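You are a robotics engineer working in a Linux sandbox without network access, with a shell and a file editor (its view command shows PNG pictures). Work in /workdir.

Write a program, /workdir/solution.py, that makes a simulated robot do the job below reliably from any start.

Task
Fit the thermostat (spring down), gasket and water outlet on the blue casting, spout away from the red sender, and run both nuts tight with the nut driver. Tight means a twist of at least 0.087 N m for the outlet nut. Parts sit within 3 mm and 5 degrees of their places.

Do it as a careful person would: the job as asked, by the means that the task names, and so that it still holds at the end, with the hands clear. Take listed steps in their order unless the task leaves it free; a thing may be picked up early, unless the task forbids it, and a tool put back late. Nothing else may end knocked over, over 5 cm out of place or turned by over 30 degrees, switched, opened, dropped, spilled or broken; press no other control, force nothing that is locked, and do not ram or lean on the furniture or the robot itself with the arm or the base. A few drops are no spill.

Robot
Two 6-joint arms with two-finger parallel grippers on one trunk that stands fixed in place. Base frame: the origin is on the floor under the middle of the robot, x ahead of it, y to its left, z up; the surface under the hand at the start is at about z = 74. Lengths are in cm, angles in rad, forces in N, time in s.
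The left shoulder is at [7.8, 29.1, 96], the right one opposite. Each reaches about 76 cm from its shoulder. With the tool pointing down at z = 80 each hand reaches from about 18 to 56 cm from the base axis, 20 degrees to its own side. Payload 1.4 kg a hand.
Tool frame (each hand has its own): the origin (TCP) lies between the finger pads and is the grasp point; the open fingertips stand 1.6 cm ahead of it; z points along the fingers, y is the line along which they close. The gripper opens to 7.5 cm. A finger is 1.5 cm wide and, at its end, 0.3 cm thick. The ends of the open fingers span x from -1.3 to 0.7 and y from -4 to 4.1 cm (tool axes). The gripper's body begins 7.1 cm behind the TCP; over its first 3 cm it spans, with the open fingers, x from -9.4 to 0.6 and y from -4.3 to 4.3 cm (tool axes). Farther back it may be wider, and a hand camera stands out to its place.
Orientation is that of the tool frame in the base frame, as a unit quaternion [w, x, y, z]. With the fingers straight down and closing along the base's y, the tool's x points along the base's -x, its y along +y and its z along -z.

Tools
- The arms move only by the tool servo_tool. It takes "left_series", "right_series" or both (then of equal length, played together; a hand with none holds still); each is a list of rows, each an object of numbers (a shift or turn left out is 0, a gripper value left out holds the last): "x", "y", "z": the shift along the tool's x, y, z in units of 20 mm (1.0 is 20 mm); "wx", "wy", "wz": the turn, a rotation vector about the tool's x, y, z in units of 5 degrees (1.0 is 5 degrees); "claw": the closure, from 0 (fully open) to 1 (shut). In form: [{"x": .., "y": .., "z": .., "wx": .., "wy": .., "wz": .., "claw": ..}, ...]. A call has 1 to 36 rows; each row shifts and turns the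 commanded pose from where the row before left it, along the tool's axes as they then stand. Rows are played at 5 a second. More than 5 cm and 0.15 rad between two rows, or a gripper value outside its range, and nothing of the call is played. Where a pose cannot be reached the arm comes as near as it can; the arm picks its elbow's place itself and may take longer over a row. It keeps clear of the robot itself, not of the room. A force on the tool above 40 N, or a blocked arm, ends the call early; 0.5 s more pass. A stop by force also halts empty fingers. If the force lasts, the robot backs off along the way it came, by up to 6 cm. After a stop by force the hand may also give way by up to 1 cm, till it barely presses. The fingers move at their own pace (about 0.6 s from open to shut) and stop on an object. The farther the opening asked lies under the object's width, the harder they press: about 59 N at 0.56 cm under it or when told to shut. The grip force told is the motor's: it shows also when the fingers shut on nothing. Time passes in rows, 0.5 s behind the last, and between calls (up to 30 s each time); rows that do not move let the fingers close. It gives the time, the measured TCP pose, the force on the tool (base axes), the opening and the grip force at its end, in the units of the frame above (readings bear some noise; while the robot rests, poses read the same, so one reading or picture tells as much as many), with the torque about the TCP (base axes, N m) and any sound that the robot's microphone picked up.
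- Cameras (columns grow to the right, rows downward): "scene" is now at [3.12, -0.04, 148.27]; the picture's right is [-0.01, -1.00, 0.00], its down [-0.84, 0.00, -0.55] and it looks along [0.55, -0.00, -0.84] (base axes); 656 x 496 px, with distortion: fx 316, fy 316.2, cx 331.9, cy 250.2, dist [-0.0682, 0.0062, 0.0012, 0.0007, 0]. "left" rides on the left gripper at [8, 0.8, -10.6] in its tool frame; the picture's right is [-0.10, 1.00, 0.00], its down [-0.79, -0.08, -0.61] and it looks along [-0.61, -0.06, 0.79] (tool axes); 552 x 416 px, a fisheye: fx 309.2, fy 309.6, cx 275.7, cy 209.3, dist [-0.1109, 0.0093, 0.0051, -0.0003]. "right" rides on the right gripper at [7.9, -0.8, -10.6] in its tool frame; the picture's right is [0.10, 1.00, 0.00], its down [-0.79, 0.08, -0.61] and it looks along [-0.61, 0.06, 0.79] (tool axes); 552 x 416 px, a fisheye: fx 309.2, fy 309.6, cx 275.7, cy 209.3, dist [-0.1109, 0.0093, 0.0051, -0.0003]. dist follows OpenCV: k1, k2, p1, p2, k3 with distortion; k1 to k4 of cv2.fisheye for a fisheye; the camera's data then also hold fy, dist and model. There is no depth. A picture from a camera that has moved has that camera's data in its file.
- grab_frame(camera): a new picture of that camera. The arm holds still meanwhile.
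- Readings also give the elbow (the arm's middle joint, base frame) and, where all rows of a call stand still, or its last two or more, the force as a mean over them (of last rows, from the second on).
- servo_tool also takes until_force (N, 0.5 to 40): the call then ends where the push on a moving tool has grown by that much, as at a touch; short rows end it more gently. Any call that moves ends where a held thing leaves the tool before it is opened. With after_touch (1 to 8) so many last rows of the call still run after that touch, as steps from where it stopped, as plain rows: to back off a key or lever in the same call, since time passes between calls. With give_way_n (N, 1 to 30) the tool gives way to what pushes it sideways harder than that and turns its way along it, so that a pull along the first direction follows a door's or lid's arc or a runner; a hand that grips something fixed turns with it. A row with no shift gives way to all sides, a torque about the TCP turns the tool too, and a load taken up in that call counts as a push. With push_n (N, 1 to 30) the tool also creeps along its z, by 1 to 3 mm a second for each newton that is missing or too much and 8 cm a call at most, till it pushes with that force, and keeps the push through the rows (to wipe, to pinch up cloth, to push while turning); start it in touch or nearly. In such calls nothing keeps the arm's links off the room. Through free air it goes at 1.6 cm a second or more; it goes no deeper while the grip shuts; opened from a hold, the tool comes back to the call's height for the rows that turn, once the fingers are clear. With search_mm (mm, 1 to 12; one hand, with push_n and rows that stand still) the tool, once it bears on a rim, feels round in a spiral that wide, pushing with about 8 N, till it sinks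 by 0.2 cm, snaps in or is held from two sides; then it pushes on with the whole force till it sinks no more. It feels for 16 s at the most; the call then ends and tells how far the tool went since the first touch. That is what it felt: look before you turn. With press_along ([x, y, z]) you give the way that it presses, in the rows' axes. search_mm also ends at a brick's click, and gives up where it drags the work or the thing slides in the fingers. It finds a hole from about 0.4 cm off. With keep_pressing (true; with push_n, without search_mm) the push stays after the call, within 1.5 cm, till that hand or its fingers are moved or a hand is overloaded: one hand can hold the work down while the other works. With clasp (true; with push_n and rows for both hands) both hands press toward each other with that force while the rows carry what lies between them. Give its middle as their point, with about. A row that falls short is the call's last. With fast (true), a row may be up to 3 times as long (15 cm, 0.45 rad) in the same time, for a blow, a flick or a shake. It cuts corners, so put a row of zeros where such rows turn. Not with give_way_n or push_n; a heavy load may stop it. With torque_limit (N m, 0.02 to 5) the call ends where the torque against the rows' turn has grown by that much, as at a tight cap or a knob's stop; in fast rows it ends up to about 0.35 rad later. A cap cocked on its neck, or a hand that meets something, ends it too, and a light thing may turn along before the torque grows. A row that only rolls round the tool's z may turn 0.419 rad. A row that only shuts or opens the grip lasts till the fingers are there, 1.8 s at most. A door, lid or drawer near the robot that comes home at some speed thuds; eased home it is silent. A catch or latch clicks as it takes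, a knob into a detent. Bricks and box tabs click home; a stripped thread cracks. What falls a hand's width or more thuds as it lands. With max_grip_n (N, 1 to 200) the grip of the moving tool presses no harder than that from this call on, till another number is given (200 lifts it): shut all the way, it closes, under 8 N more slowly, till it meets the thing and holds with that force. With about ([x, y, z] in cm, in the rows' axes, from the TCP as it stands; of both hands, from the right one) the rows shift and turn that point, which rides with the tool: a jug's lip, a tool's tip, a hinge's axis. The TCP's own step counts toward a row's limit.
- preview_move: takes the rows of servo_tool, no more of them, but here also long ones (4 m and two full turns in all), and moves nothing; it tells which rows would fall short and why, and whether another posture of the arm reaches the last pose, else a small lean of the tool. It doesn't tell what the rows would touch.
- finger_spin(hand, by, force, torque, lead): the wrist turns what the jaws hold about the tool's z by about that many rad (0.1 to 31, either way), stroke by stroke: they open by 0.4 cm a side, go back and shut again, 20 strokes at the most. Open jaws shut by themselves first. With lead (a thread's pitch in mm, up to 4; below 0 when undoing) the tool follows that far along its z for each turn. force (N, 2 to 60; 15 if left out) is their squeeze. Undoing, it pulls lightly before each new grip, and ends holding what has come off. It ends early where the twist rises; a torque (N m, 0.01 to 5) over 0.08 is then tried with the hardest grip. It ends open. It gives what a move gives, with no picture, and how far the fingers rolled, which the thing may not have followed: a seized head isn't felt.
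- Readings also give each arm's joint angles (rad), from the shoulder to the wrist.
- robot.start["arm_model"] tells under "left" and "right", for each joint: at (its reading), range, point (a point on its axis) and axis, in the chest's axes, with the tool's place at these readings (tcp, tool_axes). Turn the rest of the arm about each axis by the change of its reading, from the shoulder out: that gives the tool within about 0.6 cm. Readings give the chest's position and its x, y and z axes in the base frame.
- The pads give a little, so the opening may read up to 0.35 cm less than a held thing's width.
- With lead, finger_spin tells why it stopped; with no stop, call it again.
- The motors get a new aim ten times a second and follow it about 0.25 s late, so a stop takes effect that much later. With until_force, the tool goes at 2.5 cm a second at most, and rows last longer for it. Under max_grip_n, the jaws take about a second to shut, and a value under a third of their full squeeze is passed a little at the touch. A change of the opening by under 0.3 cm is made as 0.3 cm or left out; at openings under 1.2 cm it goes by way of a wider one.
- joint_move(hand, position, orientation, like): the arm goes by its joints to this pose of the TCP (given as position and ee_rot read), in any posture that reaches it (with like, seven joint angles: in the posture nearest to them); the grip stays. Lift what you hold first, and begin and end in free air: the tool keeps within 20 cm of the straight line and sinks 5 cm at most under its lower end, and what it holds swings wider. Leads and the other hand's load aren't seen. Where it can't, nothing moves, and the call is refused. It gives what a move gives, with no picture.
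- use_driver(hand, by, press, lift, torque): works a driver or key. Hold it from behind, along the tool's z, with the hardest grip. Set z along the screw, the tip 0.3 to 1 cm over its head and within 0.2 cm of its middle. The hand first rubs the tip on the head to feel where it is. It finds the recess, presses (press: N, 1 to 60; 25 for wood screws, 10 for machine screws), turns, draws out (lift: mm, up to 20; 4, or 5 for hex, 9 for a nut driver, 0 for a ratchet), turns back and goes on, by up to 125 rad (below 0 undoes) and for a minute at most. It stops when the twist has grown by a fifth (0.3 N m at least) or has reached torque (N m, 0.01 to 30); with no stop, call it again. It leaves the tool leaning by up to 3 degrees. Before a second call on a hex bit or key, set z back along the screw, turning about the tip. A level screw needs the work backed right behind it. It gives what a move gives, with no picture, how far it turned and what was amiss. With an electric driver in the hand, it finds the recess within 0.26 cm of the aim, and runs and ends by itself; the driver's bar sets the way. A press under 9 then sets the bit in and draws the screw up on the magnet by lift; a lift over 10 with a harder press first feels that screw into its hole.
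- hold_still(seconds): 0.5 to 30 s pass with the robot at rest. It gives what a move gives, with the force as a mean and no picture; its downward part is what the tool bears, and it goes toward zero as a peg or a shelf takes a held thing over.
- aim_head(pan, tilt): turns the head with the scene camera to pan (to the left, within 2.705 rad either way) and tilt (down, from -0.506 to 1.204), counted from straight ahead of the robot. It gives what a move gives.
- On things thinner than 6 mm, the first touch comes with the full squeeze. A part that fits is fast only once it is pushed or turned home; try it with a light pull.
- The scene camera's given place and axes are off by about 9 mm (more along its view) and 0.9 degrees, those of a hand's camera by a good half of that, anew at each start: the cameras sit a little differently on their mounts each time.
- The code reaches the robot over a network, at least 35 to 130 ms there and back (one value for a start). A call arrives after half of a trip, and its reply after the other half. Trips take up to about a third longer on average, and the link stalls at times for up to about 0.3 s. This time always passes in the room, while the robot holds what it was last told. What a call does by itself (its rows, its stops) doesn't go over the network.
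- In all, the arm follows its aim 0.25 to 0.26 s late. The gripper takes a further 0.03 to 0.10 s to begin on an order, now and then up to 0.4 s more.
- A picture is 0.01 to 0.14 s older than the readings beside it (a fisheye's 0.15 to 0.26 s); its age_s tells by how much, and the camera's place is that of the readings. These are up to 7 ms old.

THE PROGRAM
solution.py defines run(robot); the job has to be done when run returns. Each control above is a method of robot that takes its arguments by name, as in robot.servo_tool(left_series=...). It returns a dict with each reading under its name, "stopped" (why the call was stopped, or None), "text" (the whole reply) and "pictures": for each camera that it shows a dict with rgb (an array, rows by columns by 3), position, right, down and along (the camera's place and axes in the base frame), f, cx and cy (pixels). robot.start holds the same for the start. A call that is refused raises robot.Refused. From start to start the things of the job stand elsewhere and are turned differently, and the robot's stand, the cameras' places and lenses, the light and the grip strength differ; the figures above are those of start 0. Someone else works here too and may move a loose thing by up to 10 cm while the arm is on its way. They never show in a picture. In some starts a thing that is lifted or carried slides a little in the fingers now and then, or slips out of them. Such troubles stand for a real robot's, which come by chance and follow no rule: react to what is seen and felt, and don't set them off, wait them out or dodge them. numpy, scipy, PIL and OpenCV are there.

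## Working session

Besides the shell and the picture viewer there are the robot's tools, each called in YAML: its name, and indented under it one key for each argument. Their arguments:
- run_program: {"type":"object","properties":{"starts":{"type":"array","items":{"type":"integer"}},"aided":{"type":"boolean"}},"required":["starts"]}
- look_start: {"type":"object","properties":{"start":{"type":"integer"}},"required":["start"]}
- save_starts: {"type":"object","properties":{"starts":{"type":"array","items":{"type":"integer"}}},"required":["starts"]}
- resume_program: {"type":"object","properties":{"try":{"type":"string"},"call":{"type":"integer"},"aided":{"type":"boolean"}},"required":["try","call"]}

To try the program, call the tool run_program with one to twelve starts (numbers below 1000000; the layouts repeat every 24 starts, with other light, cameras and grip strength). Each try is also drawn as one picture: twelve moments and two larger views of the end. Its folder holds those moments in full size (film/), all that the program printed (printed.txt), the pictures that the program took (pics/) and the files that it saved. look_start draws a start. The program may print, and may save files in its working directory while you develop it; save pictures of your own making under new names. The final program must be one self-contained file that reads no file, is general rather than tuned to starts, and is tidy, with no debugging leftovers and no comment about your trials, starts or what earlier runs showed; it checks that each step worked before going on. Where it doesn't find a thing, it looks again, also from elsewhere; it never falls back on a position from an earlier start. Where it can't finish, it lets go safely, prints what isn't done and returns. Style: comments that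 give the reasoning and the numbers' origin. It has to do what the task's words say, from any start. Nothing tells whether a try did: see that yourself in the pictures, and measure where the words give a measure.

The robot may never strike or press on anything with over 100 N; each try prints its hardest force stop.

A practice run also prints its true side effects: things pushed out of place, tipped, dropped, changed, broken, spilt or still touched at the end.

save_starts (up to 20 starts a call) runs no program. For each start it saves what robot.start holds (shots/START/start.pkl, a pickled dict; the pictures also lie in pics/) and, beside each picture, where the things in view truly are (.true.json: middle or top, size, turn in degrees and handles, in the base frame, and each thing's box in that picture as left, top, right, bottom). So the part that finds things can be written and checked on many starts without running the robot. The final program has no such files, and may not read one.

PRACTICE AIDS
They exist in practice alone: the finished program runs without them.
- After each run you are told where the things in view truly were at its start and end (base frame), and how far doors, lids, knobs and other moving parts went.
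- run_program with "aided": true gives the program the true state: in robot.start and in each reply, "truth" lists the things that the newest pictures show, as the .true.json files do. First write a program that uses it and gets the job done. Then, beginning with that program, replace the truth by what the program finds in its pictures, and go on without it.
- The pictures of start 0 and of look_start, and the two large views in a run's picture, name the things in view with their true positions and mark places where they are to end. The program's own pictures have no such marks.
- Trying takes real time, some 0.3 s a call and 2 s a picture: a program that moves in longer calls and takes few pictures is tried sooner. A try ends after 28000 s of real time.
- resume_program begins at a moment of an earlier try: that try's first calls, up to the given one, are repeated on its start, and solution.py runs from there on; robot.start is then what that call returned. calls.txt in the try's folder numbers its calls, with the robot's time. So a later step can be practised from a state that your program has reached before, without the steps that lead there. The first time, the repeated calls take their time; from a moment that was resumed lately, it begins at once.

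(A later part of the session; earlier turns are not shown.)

```bash
cd /workdir && cat src/70_handling.py
```

```text
# ---------------------------------------------------------------- taking things and putting them down

HOVER = 3.5


class Handling(Bench):

    def free_place(self, thing):
        if thing is self.gasket:      # it is hard to pinch off a bare top
            return thing.home
        reach = np.linalg.norm(thing.corners[:, :2], axis=1).max()
        obstacles = self.all_but(thing)
        places = []
        for x, y in box(np.arange(-22, 15, 2), np.arange(-28, 29, 2), [0])[:, :2]:
            level = BOARD_TOP if over_board((x, y)) > 0 else TABLE
            if abs(over_board((x, y))) > max(reach + 0.5, 3):
                around = np.vstack([ring(r, level + 0.7, 12) for r in np.linspace(0, reach + 2, 5)]) + [x, y, 0]
                if obstacles.clearance(around).min() > 0.65:
                    places.append(np.array([x, y, level]))
        # The hands turn farthest in front of the casting.
        places.sort(key=lambda p: np.linalg.norm(p[:2] - [-16, 0.4 * thing.pose[1, 3]]))
        if not places:
            raise Failed(f'there is no free place for the {thing.name}')
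        return frame(places[0])

    def stops(self, thing):
        """Poses in which a thing can be left to be taken anew, and what each costs at least."""
        lying = thing.ways[(thing.ways[:, 2, :3] @ thing.pose[2, :3]).argmax()]
        poses = [(turn(Z, a) @ lying, np.inf) for a in degrees(0, 360, 15)]
        base = thing.rests[0]
        if thing is not self.driver and (thing.pose @ thing.twins)[:, 2, 2].max() < base[2, 2] - 0.1:
            # Let go within 30 degrees of its best rest, a thing falls into that; it would take 45 or more to fall back.
            tilts = [(X, 0)] + list(product(ring(1, 0, 2 if thing in self.nuts else 8), (15 * DEG, 30 * DEG)))
            poses += [(thing.laid(turn(Z, a) @ turn(axis, tilt) @ base), 1 + 2 * tilt ** 2)
                      for a in degrees(0, 360, 15) for axis, tilt in tilts]
        return self.free_place(thing) @ np.array([[p] for p, _ in poses]), np.array([c for _, c in poses])

    def plan(self, thing, goals, extra=0.0):
        """The best hand, grasp and place to carry a thing to, and whether that is a goal or just a stop on the way.

        Each goal is a series of poses that must all be had; `extra` adds a cost for each hand and grasp."""
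        obstacles = self.all_but(thing) + self.room
        poses = thing.pose @ thing.grasps
        # At a lean of about 25 degrees the camera sees most and the wedge of the fingers is still clear of things.
        lean = np.arccos(-thing.grasps[:, 2, 2]) * np.sign(-thing.grasps[:, 2, 0] + 1e-9)
        style = thing.penalty + np.where(thing.penalty < MAKESHIFT, (lean - 0.45) ** 2, 0)
        # What has failed once tends to fail again, so another grasp gets the next turn.
        worn = sum(0.3 * (abs(thing.grasps - g).max((1, 2)) < 0.01) for g in thing.used)
        taking = style + worn + [self.costs(hand, poses, thing.widths + thing.room, obstacles) for hand in self.hands]
        for cost, hand in zip(taking, self.hands):
            # A hand that is there already needn't look again.
            cost -= 0.3 * np.array([np.isfinite(c) and self.is_over(hand, p) for c, p in zip(cost, poses)])

        def leaving(places, wanted):
            cost = np.full((2, len(places), len(poses)), np.inf)
            for i, hand in enumerate(self.hands):
                tools = places[:, :, None] @ thing.grasps[wanted[i]]
                cost[i][:, wanted[i]] = self.costs(hand, tools, thing.loosened, obstacles).max(1)
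            return cost

        fit_for_goal = np.where(thing.penalty < MAKESHIFT, extra, np.inf) + np.zeros((2, 1))
        places, cost = goals, leaving(goals, np.isfinite(taking + fit_for_goal)) + fit_for_goal[:, None]
        if np.isinf((taking[:, None] + cost).min()):
            onward = leaving(goals, np.isfinite(fit_for_goal)).min(1) + fit_for_goal
            places, to_go = self.stops(thing)
            wanted, turned = (taking < taking.min() + 1.5) | (thing.penalty <= MAKESHIFT), np.isinf(to_go)
            there = leaving(places[turned], wanted)
            if not turned.all():
                usable = np.isfinite(there).any(1) | np.isfinite(taking)
                there = np.concatenate([there, leaving(places[~turned], wanted & usable)], 1)
            # Work back from the goals: each round allows one more stop.
            for _ in range(3):
                to_go = np.minimum(to_go, 1 + (there + style + onward[:, None]).min((0, 2)))
                cost = there + to_go[:, None]
                onward = np.minimum(onward, cost.min(1))
        total = taking[:, None] + cost
        if np.isinf(total.min()):
            thing.pose = None      # it may have been seen wrongly
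            raise Failed(f'the {thing.name} can\'t be reached as it lies')
        hand, place, grasp = np.unravel_index(total.argmin(), total.shape)
        return self.hands[hand], thing.grasps[grasp], places[place, 0], places is goals

    def is_over(self, hand, pose):
        distance, angle = gap(hand.pose, raised(pose, np.clip((hand.pose - pose)[2, 3], HOVER, 8)))
        return distance < 1.5 and angle < 0.3

    def best_place(self, hand, places, extra=0.0):
        """Of several series of poses for the thing held, the first pose of the easiest; None if none can be had."""
        thing = hand.held
        cost = self.costs(hand, places @ inv(hand.grip), thing.loosened, self.all_but(thing) + self.room).max(1) + extra
        return places[cost.argmin(), 0] if np.isfinite(cost.min()) else None

    def take(self, thing, goals, extra=0.0):
        """Get a thing into a hand that can bring it to one of the goals; returns that hand and goal."""
        seen = False
        for _ in range(14):
            hand = self.holder(thing)
            if hand:
                goal = self.best_place(hand, goals)
                if goal is not None:
                    return hand, goal
                self.put_aside(hand)
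            if thing.pose is None:
                self.find(thing)
                seen = False
            hand, grasp, place, final = self.plan(thing, goals, extra)
            tool, opening = thing.pose @ grasp, thing.width_in(grasp) + thing.room
            if not (seen and self.is_over(hand, tool)):
                # The thing may be moved meanwhile, so the fingertips stay above its top till it has been seen again.
                top = apply(thing.pose, thing.corners)[:, 2].max() - apply(tool, hand_balls(opening)[:, :3])[:, 2].min()
                self.go(hand, hand.over(tool, max(HOVER, top + 0.7)), opening)
                seen = self.spot(thing, [self.look(hand)])
                continue
            seen = False
            if not self.pick(hand, thing, grasp):
                continue
            if not final:
                self.set_down(hand, place)
            elif (np.array(gap(inv(hand.grip), grasp)) < [0.5, 0.2]).all():
                return hand, place
        raise Failed(f'the {thing.name} could not be taken')

    def pick(self, hand, thing, grasp):
        """From above a thing: close in, look again, grip and lift. Says whether it is in the hand."""
        width = thing.width_in(grasp)
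        hand.line(raised(thing.pose @ grasp, 1.0), opening=width + thing.room)
        view = self.look(hand)
        fit = locate(thing.shape, thing.pose, [view], spread(thing.pose, 0.12, 0.02, 0.005, 0.05), self.all_but(thing), draws=3)
        if fit.merit < 0.5:
            hand.rise(HOVER - 1)
            return False
        thing.pose = fit.pose
        thing.used.append(grasp)
        self.close_on(hand, thing, grasp)
        if thing is self.driver and tilt_of(thing.pose) < 0.3:
            self.find_flats(hand, grasp)
        # The pads give by up to 0.35 cm.
        if not -0.45 < hand.opening - width < 0.3:
            hand.jaws(width + thing.room)
            hand.rise(HOVER)
            return False
        hand.taken, hand.width, hand.puzzled = hand.pose, hand.opening, 0
        # Closing has centred it between the pads, and turned the driver's length or a nut's flats along them.
        hand.held, hand.grasp, hand.grip = thing, grasp, inv(hand.pose) @ thing.pose
        hand.grip[1, 3] = inv(grasp)[1, 3]
        if thing is self.driver:
            axis = hand.grip[:3, 2]
            hand.grip = turn(np.cross(axis, unit(axis * [1, 0, 1]))) @ hand.grip
            hand.grip[1, 3] = 0
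        if thing in self.nuts and abs(thing.pose[2, 2]) > 0.9:
            hand.grip = hand.grip @ turn(Z, wrap(np.arctan2(-hand.grip[1, 0], hand.grip[1, 1]), np.pi / 3))
        thing.fitted = False
        thing.last = hand.load
        # A nut that has dropped onto its stud may have caught there.
        self.lift(hand, 0.3 if thing in self.nuts and thing.in_place() else 4.5)
        self.see_held(hand, 0.1)
        return True

    def close_on(self, hand, thing, grasp):
        hand.line(thing.pose @ grasp, 3)
        hand.settle(thing.pose @ grasp)
        on_tips = thing is self.gasket and apply(grasp, [0.72, 0, 1.6])[2] > -0.2
        if on_tips:
            # The fingertips press on the top with about 8 N, and more than a light squeeze would push it off them.
            hand.line(raised(thing.pose @ grasp, -0.9), 2)
        hand.jaws(0, 7 if on_tips else thing.squeeze)

    def find_flats(self, hand, grasp):
        """The driver's handle doesn't turn square between the pads, and its turn is hard to see. But the opening tells
        it: 2.65 cm on the flats and 3.06 across the corners. A second grip tells which way."""
        driver, seen, spins = self.driver, self.driver.pose, degrees(-30, 31, 1)
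        misfit, spin = 0.0, 0.0
        for _ in range(3):
            if not 2.73 < hand.opening < 3.2:
                return
            misfit += (3.06 * np.cos(30 * DEG - abs(wrap(spins - spin, 60 * DEG))) - hand.opening) ** 2
            spin = spins[misfit.argmin()]
            hand.jaws(driver.open)
            driver.pose = seen @ turn(Z, spin)
            self.close_on(hand, driver, grasp)

    def lift(self, hand, height):
        """Raise the thing held. A socket binds under the least twist or lean and would take the casting along,
        so the driver is first drawn up with a light pull and a wobble."""
        start = hand.load
        if hand.held is self.driver and tilt_of(start) < 0.3:
            for n in range(4):
                here = raised(start, (hand.load - start)[2, 3])
                leans = [turn([np.cos(0.9 * k), np.sin(0.9 * k), 0], (1.5 + 0.5 * n) * DEG) for k in range(16)]
                hand.guide(*[(raised(here, 0.04 * k) @ lean @ turn(Z, (2 + n) * DEG * (-1) ** (k // 2)), 3 * Z, 1)
                             for k, lean in enumerate(leans)])
                if hand.load[2, 3] > start[2, 3] + 1.0:
                    break
            else:
                raise Failed('the nut driver is stuck')
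        hand.rise(height - (hand.load - start)[2, 3])

    def see_held(self, hand, doubt=0.03):
        """Look at the thing in the hand, which may have slid; returns its pose."""
        thing, view = hand.held, self.look(hand)
        if self.lost(hand) or abs(hand.opening - hand.width) > 0.8:
            raise Failed(f'the {thing.name} has slipped out of its grasp')
        others, believed = self.all_but(thing), hand.load

        def seek(pose, spreads, draws):
            grip = inv(hand.pose) @ pose
            rates = np.stack([unscrew(inv(grip) @ screw(1e-4 * d) @ grip) * 1e4 for d in np.eye(6)], 1)
            return locate(thing.in_hand, pose, [view], rates @ covariance(spreads) @ rates.T, others, draws=draws)

        # Between the pads it can shift along the tool's x and z and turn about its y, by up to 2 cm and 25 degrees.
        # Among many fits some look good by chance, so the farther a slide, the clearer it has to show.
        fits = [(seek(believed, [doubt] * 3 + [doubt / 3] * 3, 2), 0), (seek(believed, [0.3, 0.05, 0.3, 0.02, 0.15, 0.02], 6), 0.1)]
        if fits[1][0].merit < 0.78:
            far = min(1.2, 0.5 * thing.size)
            steps = np.linspace(-far, far, 25)
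            shifts = box(steps, [0], steps) @ hand.pose[:3, :3].T
            slid = sorted((search_edges(thing.in_hand, raised(hand.pose @ turn(Y, pivot) @ hand.grip, -sunk), view, shifts, others)
                           for pivot in degrees(-32, 33, 4) for sunk in (0, far)), key=lambda found: -found[0])
            fits += [(seek(pose, [0.15, 0.05, 0.15, 0.02, 0.04, 0.02], 0), 0.2) for _, pose in slid[:6]]
        fit = max(fits, key=lambda pair: pair[0].merit - pair[1])[0]
        hand.puzzled = hand.puzzled + 1 if fit.share < 0.4 else 0
        if hand.puzzled:
            raise Failed(f'the {thing.name} can\'t be made out in the hand')
        hand.grip, thing.last = inv(hand.pose) @ fit.pose, fit.pose
        if (np.array(gap(believed, fit.pose)) > [0.8, 0.25]).any():
            raise Failed(f'the {thing.name} has slid in the fingers')
        return fit.pose

    def lost(self, hand):
        """Whether the jaws have shut on nothing; what they held is then to be looked for below them."""
        if hand.held and hand.opening < 0.6:
            hand.held.last, hand.held.pose, hand.held = hand.load, None, None
            return True
        return False

    def bring(self, hand, goal, height):
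        """Carry the thing held to `height` above a goal, and correct its place by eye."""
        if gap(hand.load, raised(goal, height))[0] > 3.5:
            self.go(hand, raised(goal, height + 2) @ inv(hand.grip))
            self.see_held(hand, 0.05)
        for _ in range(3):
            hand.line(raised(goal, height) @ inv(hand.grip), 3)
            believed = hand.load
            if gap(self.see_held(hand), believed)[0] < 0.2:
                break
        hand.settle(raised(goal, height) @ inv(hand.grip), tries=2)

    def rub(self, hand, pose, radius, force):
        """Press the thing held on and lead it round a spiral, out and back, so that it finds its place."""
        radii = radius * np.interp(np.arange(28), [0, 12, 19, 27], [0.3, 1, 1, 0])
        spiral = [shift(r * np.cos(a), r * np.sin(a), 0) @ pose for r, a in zip(radii, degrees(0, 28 * 45, 45))]
        hand.guide((pose, 0 * Z, 3 + int(4 * gap(hand.load, pose)[0])), (pose, -force * Z, 3), *[(p, -force * Z, 1) for p in spiral])

    def let_go(self, hand, room, lift=4.0):
        """Stop pressing, open the jaws and draw them off upward."""
        hand.line(hand.pose)
        hand.held.pose, hand.held = hand.load, None
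        hand.jaws(min(WIDEST, hand.opening + room))
        hand.rise(lift)

    def set_down(self, hand, place):
        thing = hand.held
        self.bring(hand, place, 1.0)
        hand.guide((place, 0 * Z, 6), (place, -2 * Z, 3))
        self.let_go(hand, thing.room)
        thing.pose = frame(place[:3, 3], thing.pose[:3, :3])
        self.spot(thing, [self.look(hand)])

    def put_aside(self, hand):
        """Lay down a thing that can't get to its goal as it is held: as it would rest, or else tilted a little."""
        thing, free = hand.held, self.free_place(hand.held)
        ways = thing.ways[thing.ways[:, 2, :3] @ hand.load[2, :3] > -0.4]
        for tilt in degrees(0, 41, 20):
            poses = np.array([thing.laid(turn(Z, a) @ turn(axis, tilt) @ way)
                              for way in ways for axis in ring(1, 0, 6 if tilt else 1) for a in degrees(0, 360, 20)])
            toppled = (thing is self.outlet) * (1 - poses[:, 2, 2])
            place = self.best_place(hand, free @ poses[:, None], 1 - poses[:, 2, :3] @ hand.load[2, :3] + 2 * toppled)
            if place is not None:
                return self.set_down(hand, place)
        self.put_back(hand)

    def put_back(self, hand):
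        """Let go of a thing that hangs in the fingers in some unknown way: where it was taken from, lowered by feel."""
        thing = hand.held
        # Low down, the fingers may just as well have shut on something else.
        if self.clearances([hand.load], thing.balls, self.all_but(thing))[0] > 1.5:
            if np.hypot(*(hand.pose - hand.taken)[:2, 3]) > 2:
                with suppress(Failed):
                    self.go(hand, hand.over(hand.taken, 7))
            for _ in range(25):
                # Friction alone reads as up to 4 N.
                if hand.force[2] > 5 or hand.pose[2, 3] < hand.taken[2, 3] + 0.3:
                    break
                hand.line(raised(hand.pose, -0.9), 3)
        self.let_go(hand, 2.0, 6.0)
        thing.last, thing.pose = thing.pose, None
```

```bash
cd /workdir && cat src/80_job.py src/90_run.py
```

```text
# ---------------------------------------------------------------- the job

SOCKET_DEPTH = 0.82
MOUTH_DOWN = NUT_TIGHT + NUT_HIGH / 2 - SOCKET_DEPTH      # the height of its mouth on a tight nut
PITCH = 0.1
STROKE = 60 * DEG                                 # from one pair of the handle's flats to the next
TWIST = 12 * DEG                                  # how far the socket feels for a nut's flats, either way
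# A seated nut resists by 0.009 N m more with each degree. The reading wanders by 0.05 N m, so a rise of 0.25 is
# safely over the 0.087 asked for, and with half a stroke more still far from the 1.5 that the thread bears.
TIGHT = 0.25
TRIES = 10         # for each step


class Job(Handling):

    def check(self, hand, thing):
        """Look whether a thing that has been let go is in its place, if need be from elsewhere too."""
        goal = frame(thing.goal[:3, 3]) @ turn(Z, yaw_of(thing.pose))
        for look in (lambda: self.look(hand), lambda: self.look_from_afar(goal[:3, 3])):
            thing.pose = goal
            view = look()
            if view:
                fit = locate(thing.shape, goal, [view], spread(goal, 0.1, 0.15, 0.04, 0.04), self.all_but(thing))
                thing.pose = fit.pose if fit.merit > 0.5 else None
                if thing.in_place():
                    return self.settled(thing)
        thing.pose, thing.last = None, goal
        raise Failed(f'the {thing.name} is not in its place')

    def settled(self, thing):
        """Whether a thing is in its place, where it may also have fallen; it then counts as fitted."""
        if self.holder(thing):
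            return False
        if thing.pose is None:
            self.find(thing)
        if thing.in_place():
            thing.pose, thing.fitted = frame(thing.goal[:3, 3]) @ turn(Z, yaw_of(thing.pose) * (thing.slack[3] > 90)), True
        return thing.fitted

    def lower(self, hand, goal, height, radius, force, down):
        """Work the thing held into its place, till it is seen to be less than `down` above it."""
        for wider in (1, 1.4, 1.8):
            self.bring(hand, goal, height)
            self.rub(hand, goal, wider * radius, force)
            pose = self.see_held(hand)
            if pose[2, 3] < goal[2, 3] + down and np.hypot(*(pose - goal)[:2, 3]) < 0.3:
                return
        raise Failed(f'the {hand.held.name} does not go into its place')

    def fit_thermostat(self):
        if not self.settled(self.thermostat):
            hand, goal = self.take(self.thermostat, spun(self.thermostat.goal, 15)[:, None])
            self.bring(hand, goal, 3.2)             # the spring's end just above the face
            self.lower(hand, goal, 0.8, 0.4, 7.5, 0.11)
            self.let_go(hand, 1.0)
            self.check(hand, self.thermostat)

    def fit_gasket(self):
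        if not self.settled(self.gasket):
            # The fingertips stand out below the gasket, so it is let go on the studs, that far above the face.
            hand, goal = self.take(self.gasket, spun(shift(0, 0, 0.68), 180)[:, None])
            # Pushed hard onto the studs' ends it would tip out of the fingers, so it first feels for them.
            self.lower(hand, shift(0, 0, STUD_TOP - 0.15) @ frame(rot=goal[:3, :3]), 0.6, 0.2, 2, 0.08)
            self.rub(hand, goal, 0.08, 0.5)
            self.let_go(hand, 0.8)
            self.check(hand, self.gasket)

    def fit_outlet(self):
        if not self.settled(self.outlet):
            hand, goal = self.take(self.outlet, self.outlet.goal[None, None])
            self.lower(hand, goal, 1.8, 0.25, 5, 0.45)
            self.let_go(hand, 1.0)
            self.check(hand, self.outlet)

    def start_nut(self, nut):
        """Set a nut on its stud and give it its first part of a turn with the fingers."""
        twist = turn(Z, -30 * DEG)
        goals = spun(nut.goal, 10)
        hand, goal = self.take(nut, np.stack([goals, goals @ twist], 1))
        for radius in (0.25, 0.35, 0.45, 0.35):
            self.bring(hand, goal, 0.5)
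            self.rub(hand, goal, radius, 6)
            # Once the thread has it, it stays down under a light pull.
            hand.guide((goal @ twist, -5 * Z, 8), (goal @ twist, 8 * Z, 5))
            pose = self.see_held(hand)
            if np.hypot(*(pose - goal)[:2, 3]) < 0.2 and abs(pose[2, 3] - NUT_STARTED) < 0.18:
                break
        else:
            raise Failed('a nut does not catch on its stud')
        hand.guide((pose, 0 * Z, 3))
        self.let_go(hand, 0.9, 2.5)
        self.check(hand, nut)

    # -- the nut driver

    def arcs(self, nut):
        """For each heading of the driver on a nut, the poses that it passes in turning in and in its strokes."""
        return np.array([[raised(start, z) @ turn(Z, -share * (STROKE + 2 * TWIST))
                          for z, share in ((0, 0), (0, 0.5), (0, 1), (-1, 0), (-1, 1))]
                         for start in spun(raised(nut.goal, NUT_HIGH / 2), 10)])

    def take_driver(self, nut):
        """Have the driver in a hand, with a lean that will do for both nuts; returns the hand and where strokes begin."""
        driver, arcs = self.driver, self.arcs(nut)
        hand = self.holder(driver)
        if not hand and driver.pose is None:
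            self.find(driver)
        if self.best_place(hand, arcs) is None if hand else tilt_of(driver.pose) > 0.5:
            self.return_driver()
        obstacles, upright = self.all_but(driver) + self.room, driver.penalty < FALLEN
        tools, extra = self.arcs(self.nuts[1])[:, :, None] @ driver.grasps[upright], np.full((2, len(upright)), np.inf)
        extra[:, upright] = [self.costs(hand, tools, driver.open, obstacles).max(1).min(0) for hand in self.hands]
        return self.take(driver, arcs, extra)

    def hook_in(self, hand, top, tilt, start, end, twist=0.0):
        """Get the socket's mouth from the top of a nut or a hole down over or into it; says whether it went.

        The driver leans by `tilt` degrees (back if positive), is set down `start` cm ahead of the middle and slid to `end`,
        so that its low rim drops over the edge even when some millimetres off. Weaving from side to side lets that rim
        centre it. Then it twists to and fro, since a socket only takes a nut with their flats in line within 8 degrees."""
        ahead = unit((top @ inv(hand.grip))[:3, 2] * [1, 1, 0])
        aside = np.cross(Z, ahead)

        def pose(along, side, up, tilt, spin=0.0):
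            lean = turn(Z, spin) @ turn(aside, -tilt * DEG)
            return frame(along * ahead + side * aside + up * Z) @ about(top[:3, 3], lean) @ top

        def wave(k, rows):
            return np.sin(2 * np.pi * k / rows)

        first = pose(start, 0, 0, tilt)
        slide = [pose(start + (end - start) * k / 28, min(0.35, 0.5 - k / 80) * wave(k, 8), 0, tilt) for k in range(1, 29)]
        sink = [pose(end * (1 - k / 32), 0.12 * wave(k, 6), -k / 80, tilt * (1 - k / 60), twist * wave(k, 24)) for k in range(1, 25)]
        tools = np.array([first] + sink[5::12]) @ inv(hand.grip)
        if np.isinf(self.costs(hand, tools, hand.opening, self.all_but(self.driver) + self.room).max()):
            return False
        self.bring(hand, first, 0.8)
        hand.guide((first, 0 * Z, 4), (first, -3 * Z, 3), *[(p, -3 * Z, 1) for p in slide], *[(p, -2 * Z, 1) for p in sink],
                   (raised(top, -0.7), -2 * Z, 8), (raised(top, -1.0), -Z, 3))
        # Standing on the rim it bears 5 to 10 N by now; otherwise only friction holds it up.
        if hand.force[2] < 4.5:
            hand.guide((raised(top, -1.3), -Z, 3))
        reached = self.see_held(hand, 0.05)
        if reached[2, 3] < top[2, 3] - 0.5 and np.hypot(*(reached - top)[:2, 3]) < 0.55:
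            return True
        self.lift(hand, 2.5)
        return False

    def see_nut(self, hand, nut, start):
        """With the driver in the hand, see how far down its stud a nut is and how it is turned."""
        # The farther the hand leans, the nearer the socket is to the picture's edge, and the nut is below the socket.
        loads, cost = [], []
        for heading in degrees(-80, 41, 20):
            ahead = unit((turn(Z, heading) @ start @ inv(hand.grip))[:3, 2] * [1, 1, 0])
            aside = np.cross(Z, ahead)
            for back, side, pitch in box((0, 2, 4), (0, -1.5, 1.5), degrees(0, 25, 12)):
                lean = about(start[:3, 3], turn(aside, pitch) @ turn(Z, heading))
                loads.append(frame(2 * Z - back * ahead + side * aside) @ lean @ start)
                cost.append(0.1 * back + 0.1 * abs(side) + pitch)
        loads, others = np.array(loads), self.all_but(nut, self.driver)
        cost += self.costs(hand, loads @ inv(hand.grip), hand.opening, others + self.room, 0)
        cost[self.clearances(loads, self.driver.balls, others) < 0.7] = np.inf
        around = apply(nut.goal, np.vstack([ring(0.8, -0.8, 8), ring(0.6, 0.4, 8)]))
        for i in np.flatnonzero(np.isfinite(cost)):
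            hand.lens.pose = loads[i] @ inv(hand.grip) @ hand.estimate.mount()
            shown = hand.lens.shows(around, others + DRIVER.placed(loads[i])) & hand.lens.inside(hand.lens.pixels(around), 25)
            cost[i] += 10 * (1 - shown.mean()) + 2 * (gap(loads[i], hand.load)[0] < 1)      # a second look is from elsewhere
        self.go(hand, loads[cost.argmin()] @ inv(hand.grip))
        view, others = self.look(hand), self.all_but(nut)
        fits = [fit_edges(NUT, shift(*nut.goal[:2, 3], z) @ turn(Z, a), [view], [0.04, 0.04, 0.08, 0.005, 0.005, 0.15], others, widest=3)
                for a in degrees(0, 60, 15) for z in np.linspace(NUT_TIGHT, NUT_STARTED, 4)]
        best = max(fits, key=lambda fit: fit.merit)
        if best.merit < 0.5:
            raise Failed('a nut can\'t be made out on its stud')
        nut.pose = shift(*nut.goal[:2, 3], best.pose[2, 3]) @ turn(Z, yaw_of(best.pose))

    def engage(self, hand, nut, start):
        """Set the socket on a nut; returns the driver's pose at the end of a stroke."""
        # Past the driver the nut's turn is hard to see, and the camera is unsure of its distance from the mouth,
        # so later tries aim to either side.
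        for aim, spin, tilt in ((0, 0, 20), (0, 0, 15), (-0.15, 20, 20), (0.15, -20, 15), (0, 0, 10)):
            if nut.turned:
                self.see_nut(hand, nut, start)
            nut.turned = True
            behind = TWIST + (yaw_of(start) - yaw_of(nut.pose) + spin * DEG - TWIST) % STROKE
            top = frame(nut.pose[:3, 3] + NUT_HIGH / 2 * Z) @ turn(Z, yaw_of(start) - behind)
            if self.hook_in(hand, top, tilt, aim - 0.3, aim + 0.4, TWIST):
                return raised(top, -SOCKET_DEPTH) @ turn(Z, min(behind - STROKE - TWIST, -TWIST))
        raise Failed('the socket does not go over the nut')

    def arc(self, hand, pose, start, end):
        """What to send to turn the driver from one angle to another."""
        rows = eased(2 + int(abs(end - start) / 0.1))
        return hand.commands([pose @ turn(Z, start + s * (end - start)) @ inv(hand.grip) for s in rows])

    def drive(self, hand, end):
        """Turn a nut down stroke by stroke till it is tight. The driver stands on the nut while the jaws go back."""
        driver, torques = self.driver, []

        def tight(sent, openings=None):
            hand.play(sent, openings, max_grip_n=200)
            if abs(hand.opening - driver.width) > 0.45:
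                raise Failed('the nut driver is not between the fingers')
            torques.append(hand.torque[2])
            # The reading has the wrist's friction in it, 0.05 to 0.15 N m.
            return torques[-1] > TIGHT + np.median([0.15] * 3 + torques[:-1])

        hand.held, driver.pose = None, end
        if tight(self.arc(hand, end, wrap(yaw_of(hand.load) - yaw_of(end)), 0)):
            return
        # Whatever the handle has turned between the pads, the strokes take it as first planned.
        hand.grip = inv(min(driver.grasps[driver.penalty < FALLEN], key=lambda g: np.dot(gap(g, hand.grasp), [0.02, 1])))
        for n in range(round((NUT_STARTED - NUT_TIGHT) / PITCH * 6) + 12):
            if n % 3 == 0:
                hand.anchor()
            back = [hand.sent] * 3 + self.arc(hand, end, 0, STROKE)
            ahead = back[-1:] * 5 + self.arc(hand, end, STROKE, STROKE / 2)
            if (tight(back + ahead, [driver.open] * (len(back) + 1) + [0] * (len(ahead) - 1))
                    or tight(self.arc(hand, end, STROKE / 2, 0))):
                return
            driver.pose = end = frame([*end[:2, 3], max(MOUTH_DOWN, end[2, 3] - PITCH / 6)], end[:3, :3])
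        raise Failed('a nut does not come tight')

    def tighten(self, nut):
        hand, start = self.take_driver(nut)
        if not nut.tight:
            self.drive(hand, self.engage(hand, nut, start))
            nut.tight = True
            hand.anchor()
            self.look(hand)
            # The driver stands on the nut, which tells how it sits in the hand after all those strokes.
            nut.pose = shift(*nut.pose[:2, 3], NUT_TIGHT) @ turn(Z, yaw_of(hand.load))
            hand.held, hand.grip = self.driver, inv(hand.pose) @ raised(nut.pose, MOUTH_DOWN - NUT_TIGHT)
            self.lift(hand, 3.0)
            self.see_held(hand, 0.1)
        self.see_nut(hand, nut, start)
        if nut.pose[2, 3] > NUT_TIGHT + 0.25:
            nut.tight = False
            raise Failed('a nut is not down on the flange')

    def return_driver(self):
        if self.settled(self.driver):
            return
        tops = spun(frame(HOLDER), 10)
        hand, top = self.take(self.driver, np.stack([tops, raised(tops, -3)], 1))
        ways = (15, 0.1, -0.15), (-12, -0.45, 0.3), (10, -0.1, -0.35), (10, 0.3, 0), (-15, -0.6, 0.5)
        if not any(self.hook_in(hand, top, *way) for way in ways):
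            raise Failed('the nut driver does not go into its holder')
        hand.guide((raised(top, -3), -2 * Z, 10))
        self.see_held(hand, 0.05)
        self.let_go(hand, 2.0, 5.0)
        self.check(hand, self.driver)

    # -- all of it

    def recover(self):
        """After a failed step: get the hands up, and find out where the board is and what they still hold."""
        for hand in self.hands:
            hand.anchor()
            if hand.estimate.foot is None:
                continue
            self.lost(hand)
            if hand.held and (hand.puzzled > 2 or abs(hand.opening - hand.width) > 0.8):
                self.put_back(hand)
            if hand.held and hand.load[2, 3] < 3:
                try:
                    self.lift(hand, 3)
                except Failed:
                    if not self.lost(hand):
                        self.let_go(hand, 2.0, 5.0)
            if not hand.held and hand.pose[2, 3] < 10:
                if hand.opening < 4:
                    hand.jaws(hand.opening + 1.5)
                hand.rise(4)
        if self.blind:
            self.find_board()

    def attempt(self, step):
        for tries in range(1, TRIES + 1):
            try:
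                if tries > 1:
                    self.recover()
                return step()
            except Failed as trouble:
                if tries == TRIES:
                    raise
                print(f'Trying again, since {trouble}.')

    def look_around(self):
        self.find_board()
        self.survey()

    def steps(self):
        return [('finding the things', self.look_around), ('fitting the thermostat', self.fit_thermostat),
                ('fitting the gasket', self.fit_gasket), ('fitting the outlet', self.fit_outlet),
                ('starting the left nut', lambda: self.start_nut(self.nuts[0])),
                ('starting the right nut', lambda: self.start_nut(self.nuts[1])),
                ('tightening the left nut', lambda: self.tighten(self.nuts[0])),
                ('tightening the right nut', lambda: self.tighten(self.nuts[1])),
                ('putting the nut driver back', self.return_driver)]

    def withdraw(self):
        """Put down whatever is still held, and take both hands away."""
        if self.holder(self.driver):
            self.return_driver()
        for hand in self.hands:
            if hand.held:
                self.put_aside(hand)
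        for hand in self.hands:
            self.park(hand)


def run(robot):
    job = Job(robot)
    steps = job.steps()
    try:
        while steps:
            job.attempt(steps[0][1])
            steps.pop(0)
        print('The thermostat, gasket and outlet are fitted, both nuts are tight, and the nut driver is in its holder.')
    except Failed as trouble:
        print(f'Stopping, since {trouble}. Not done: {", ".join(name for name, _ in steps)}.')
    if all(hand.estimate.foot is not None for hand in job.hands):
        try:
            job.attempt(job.withdraw)
        except Failed as trouble:
            print(f'The hands are not both clear, since {trouble}.')
```

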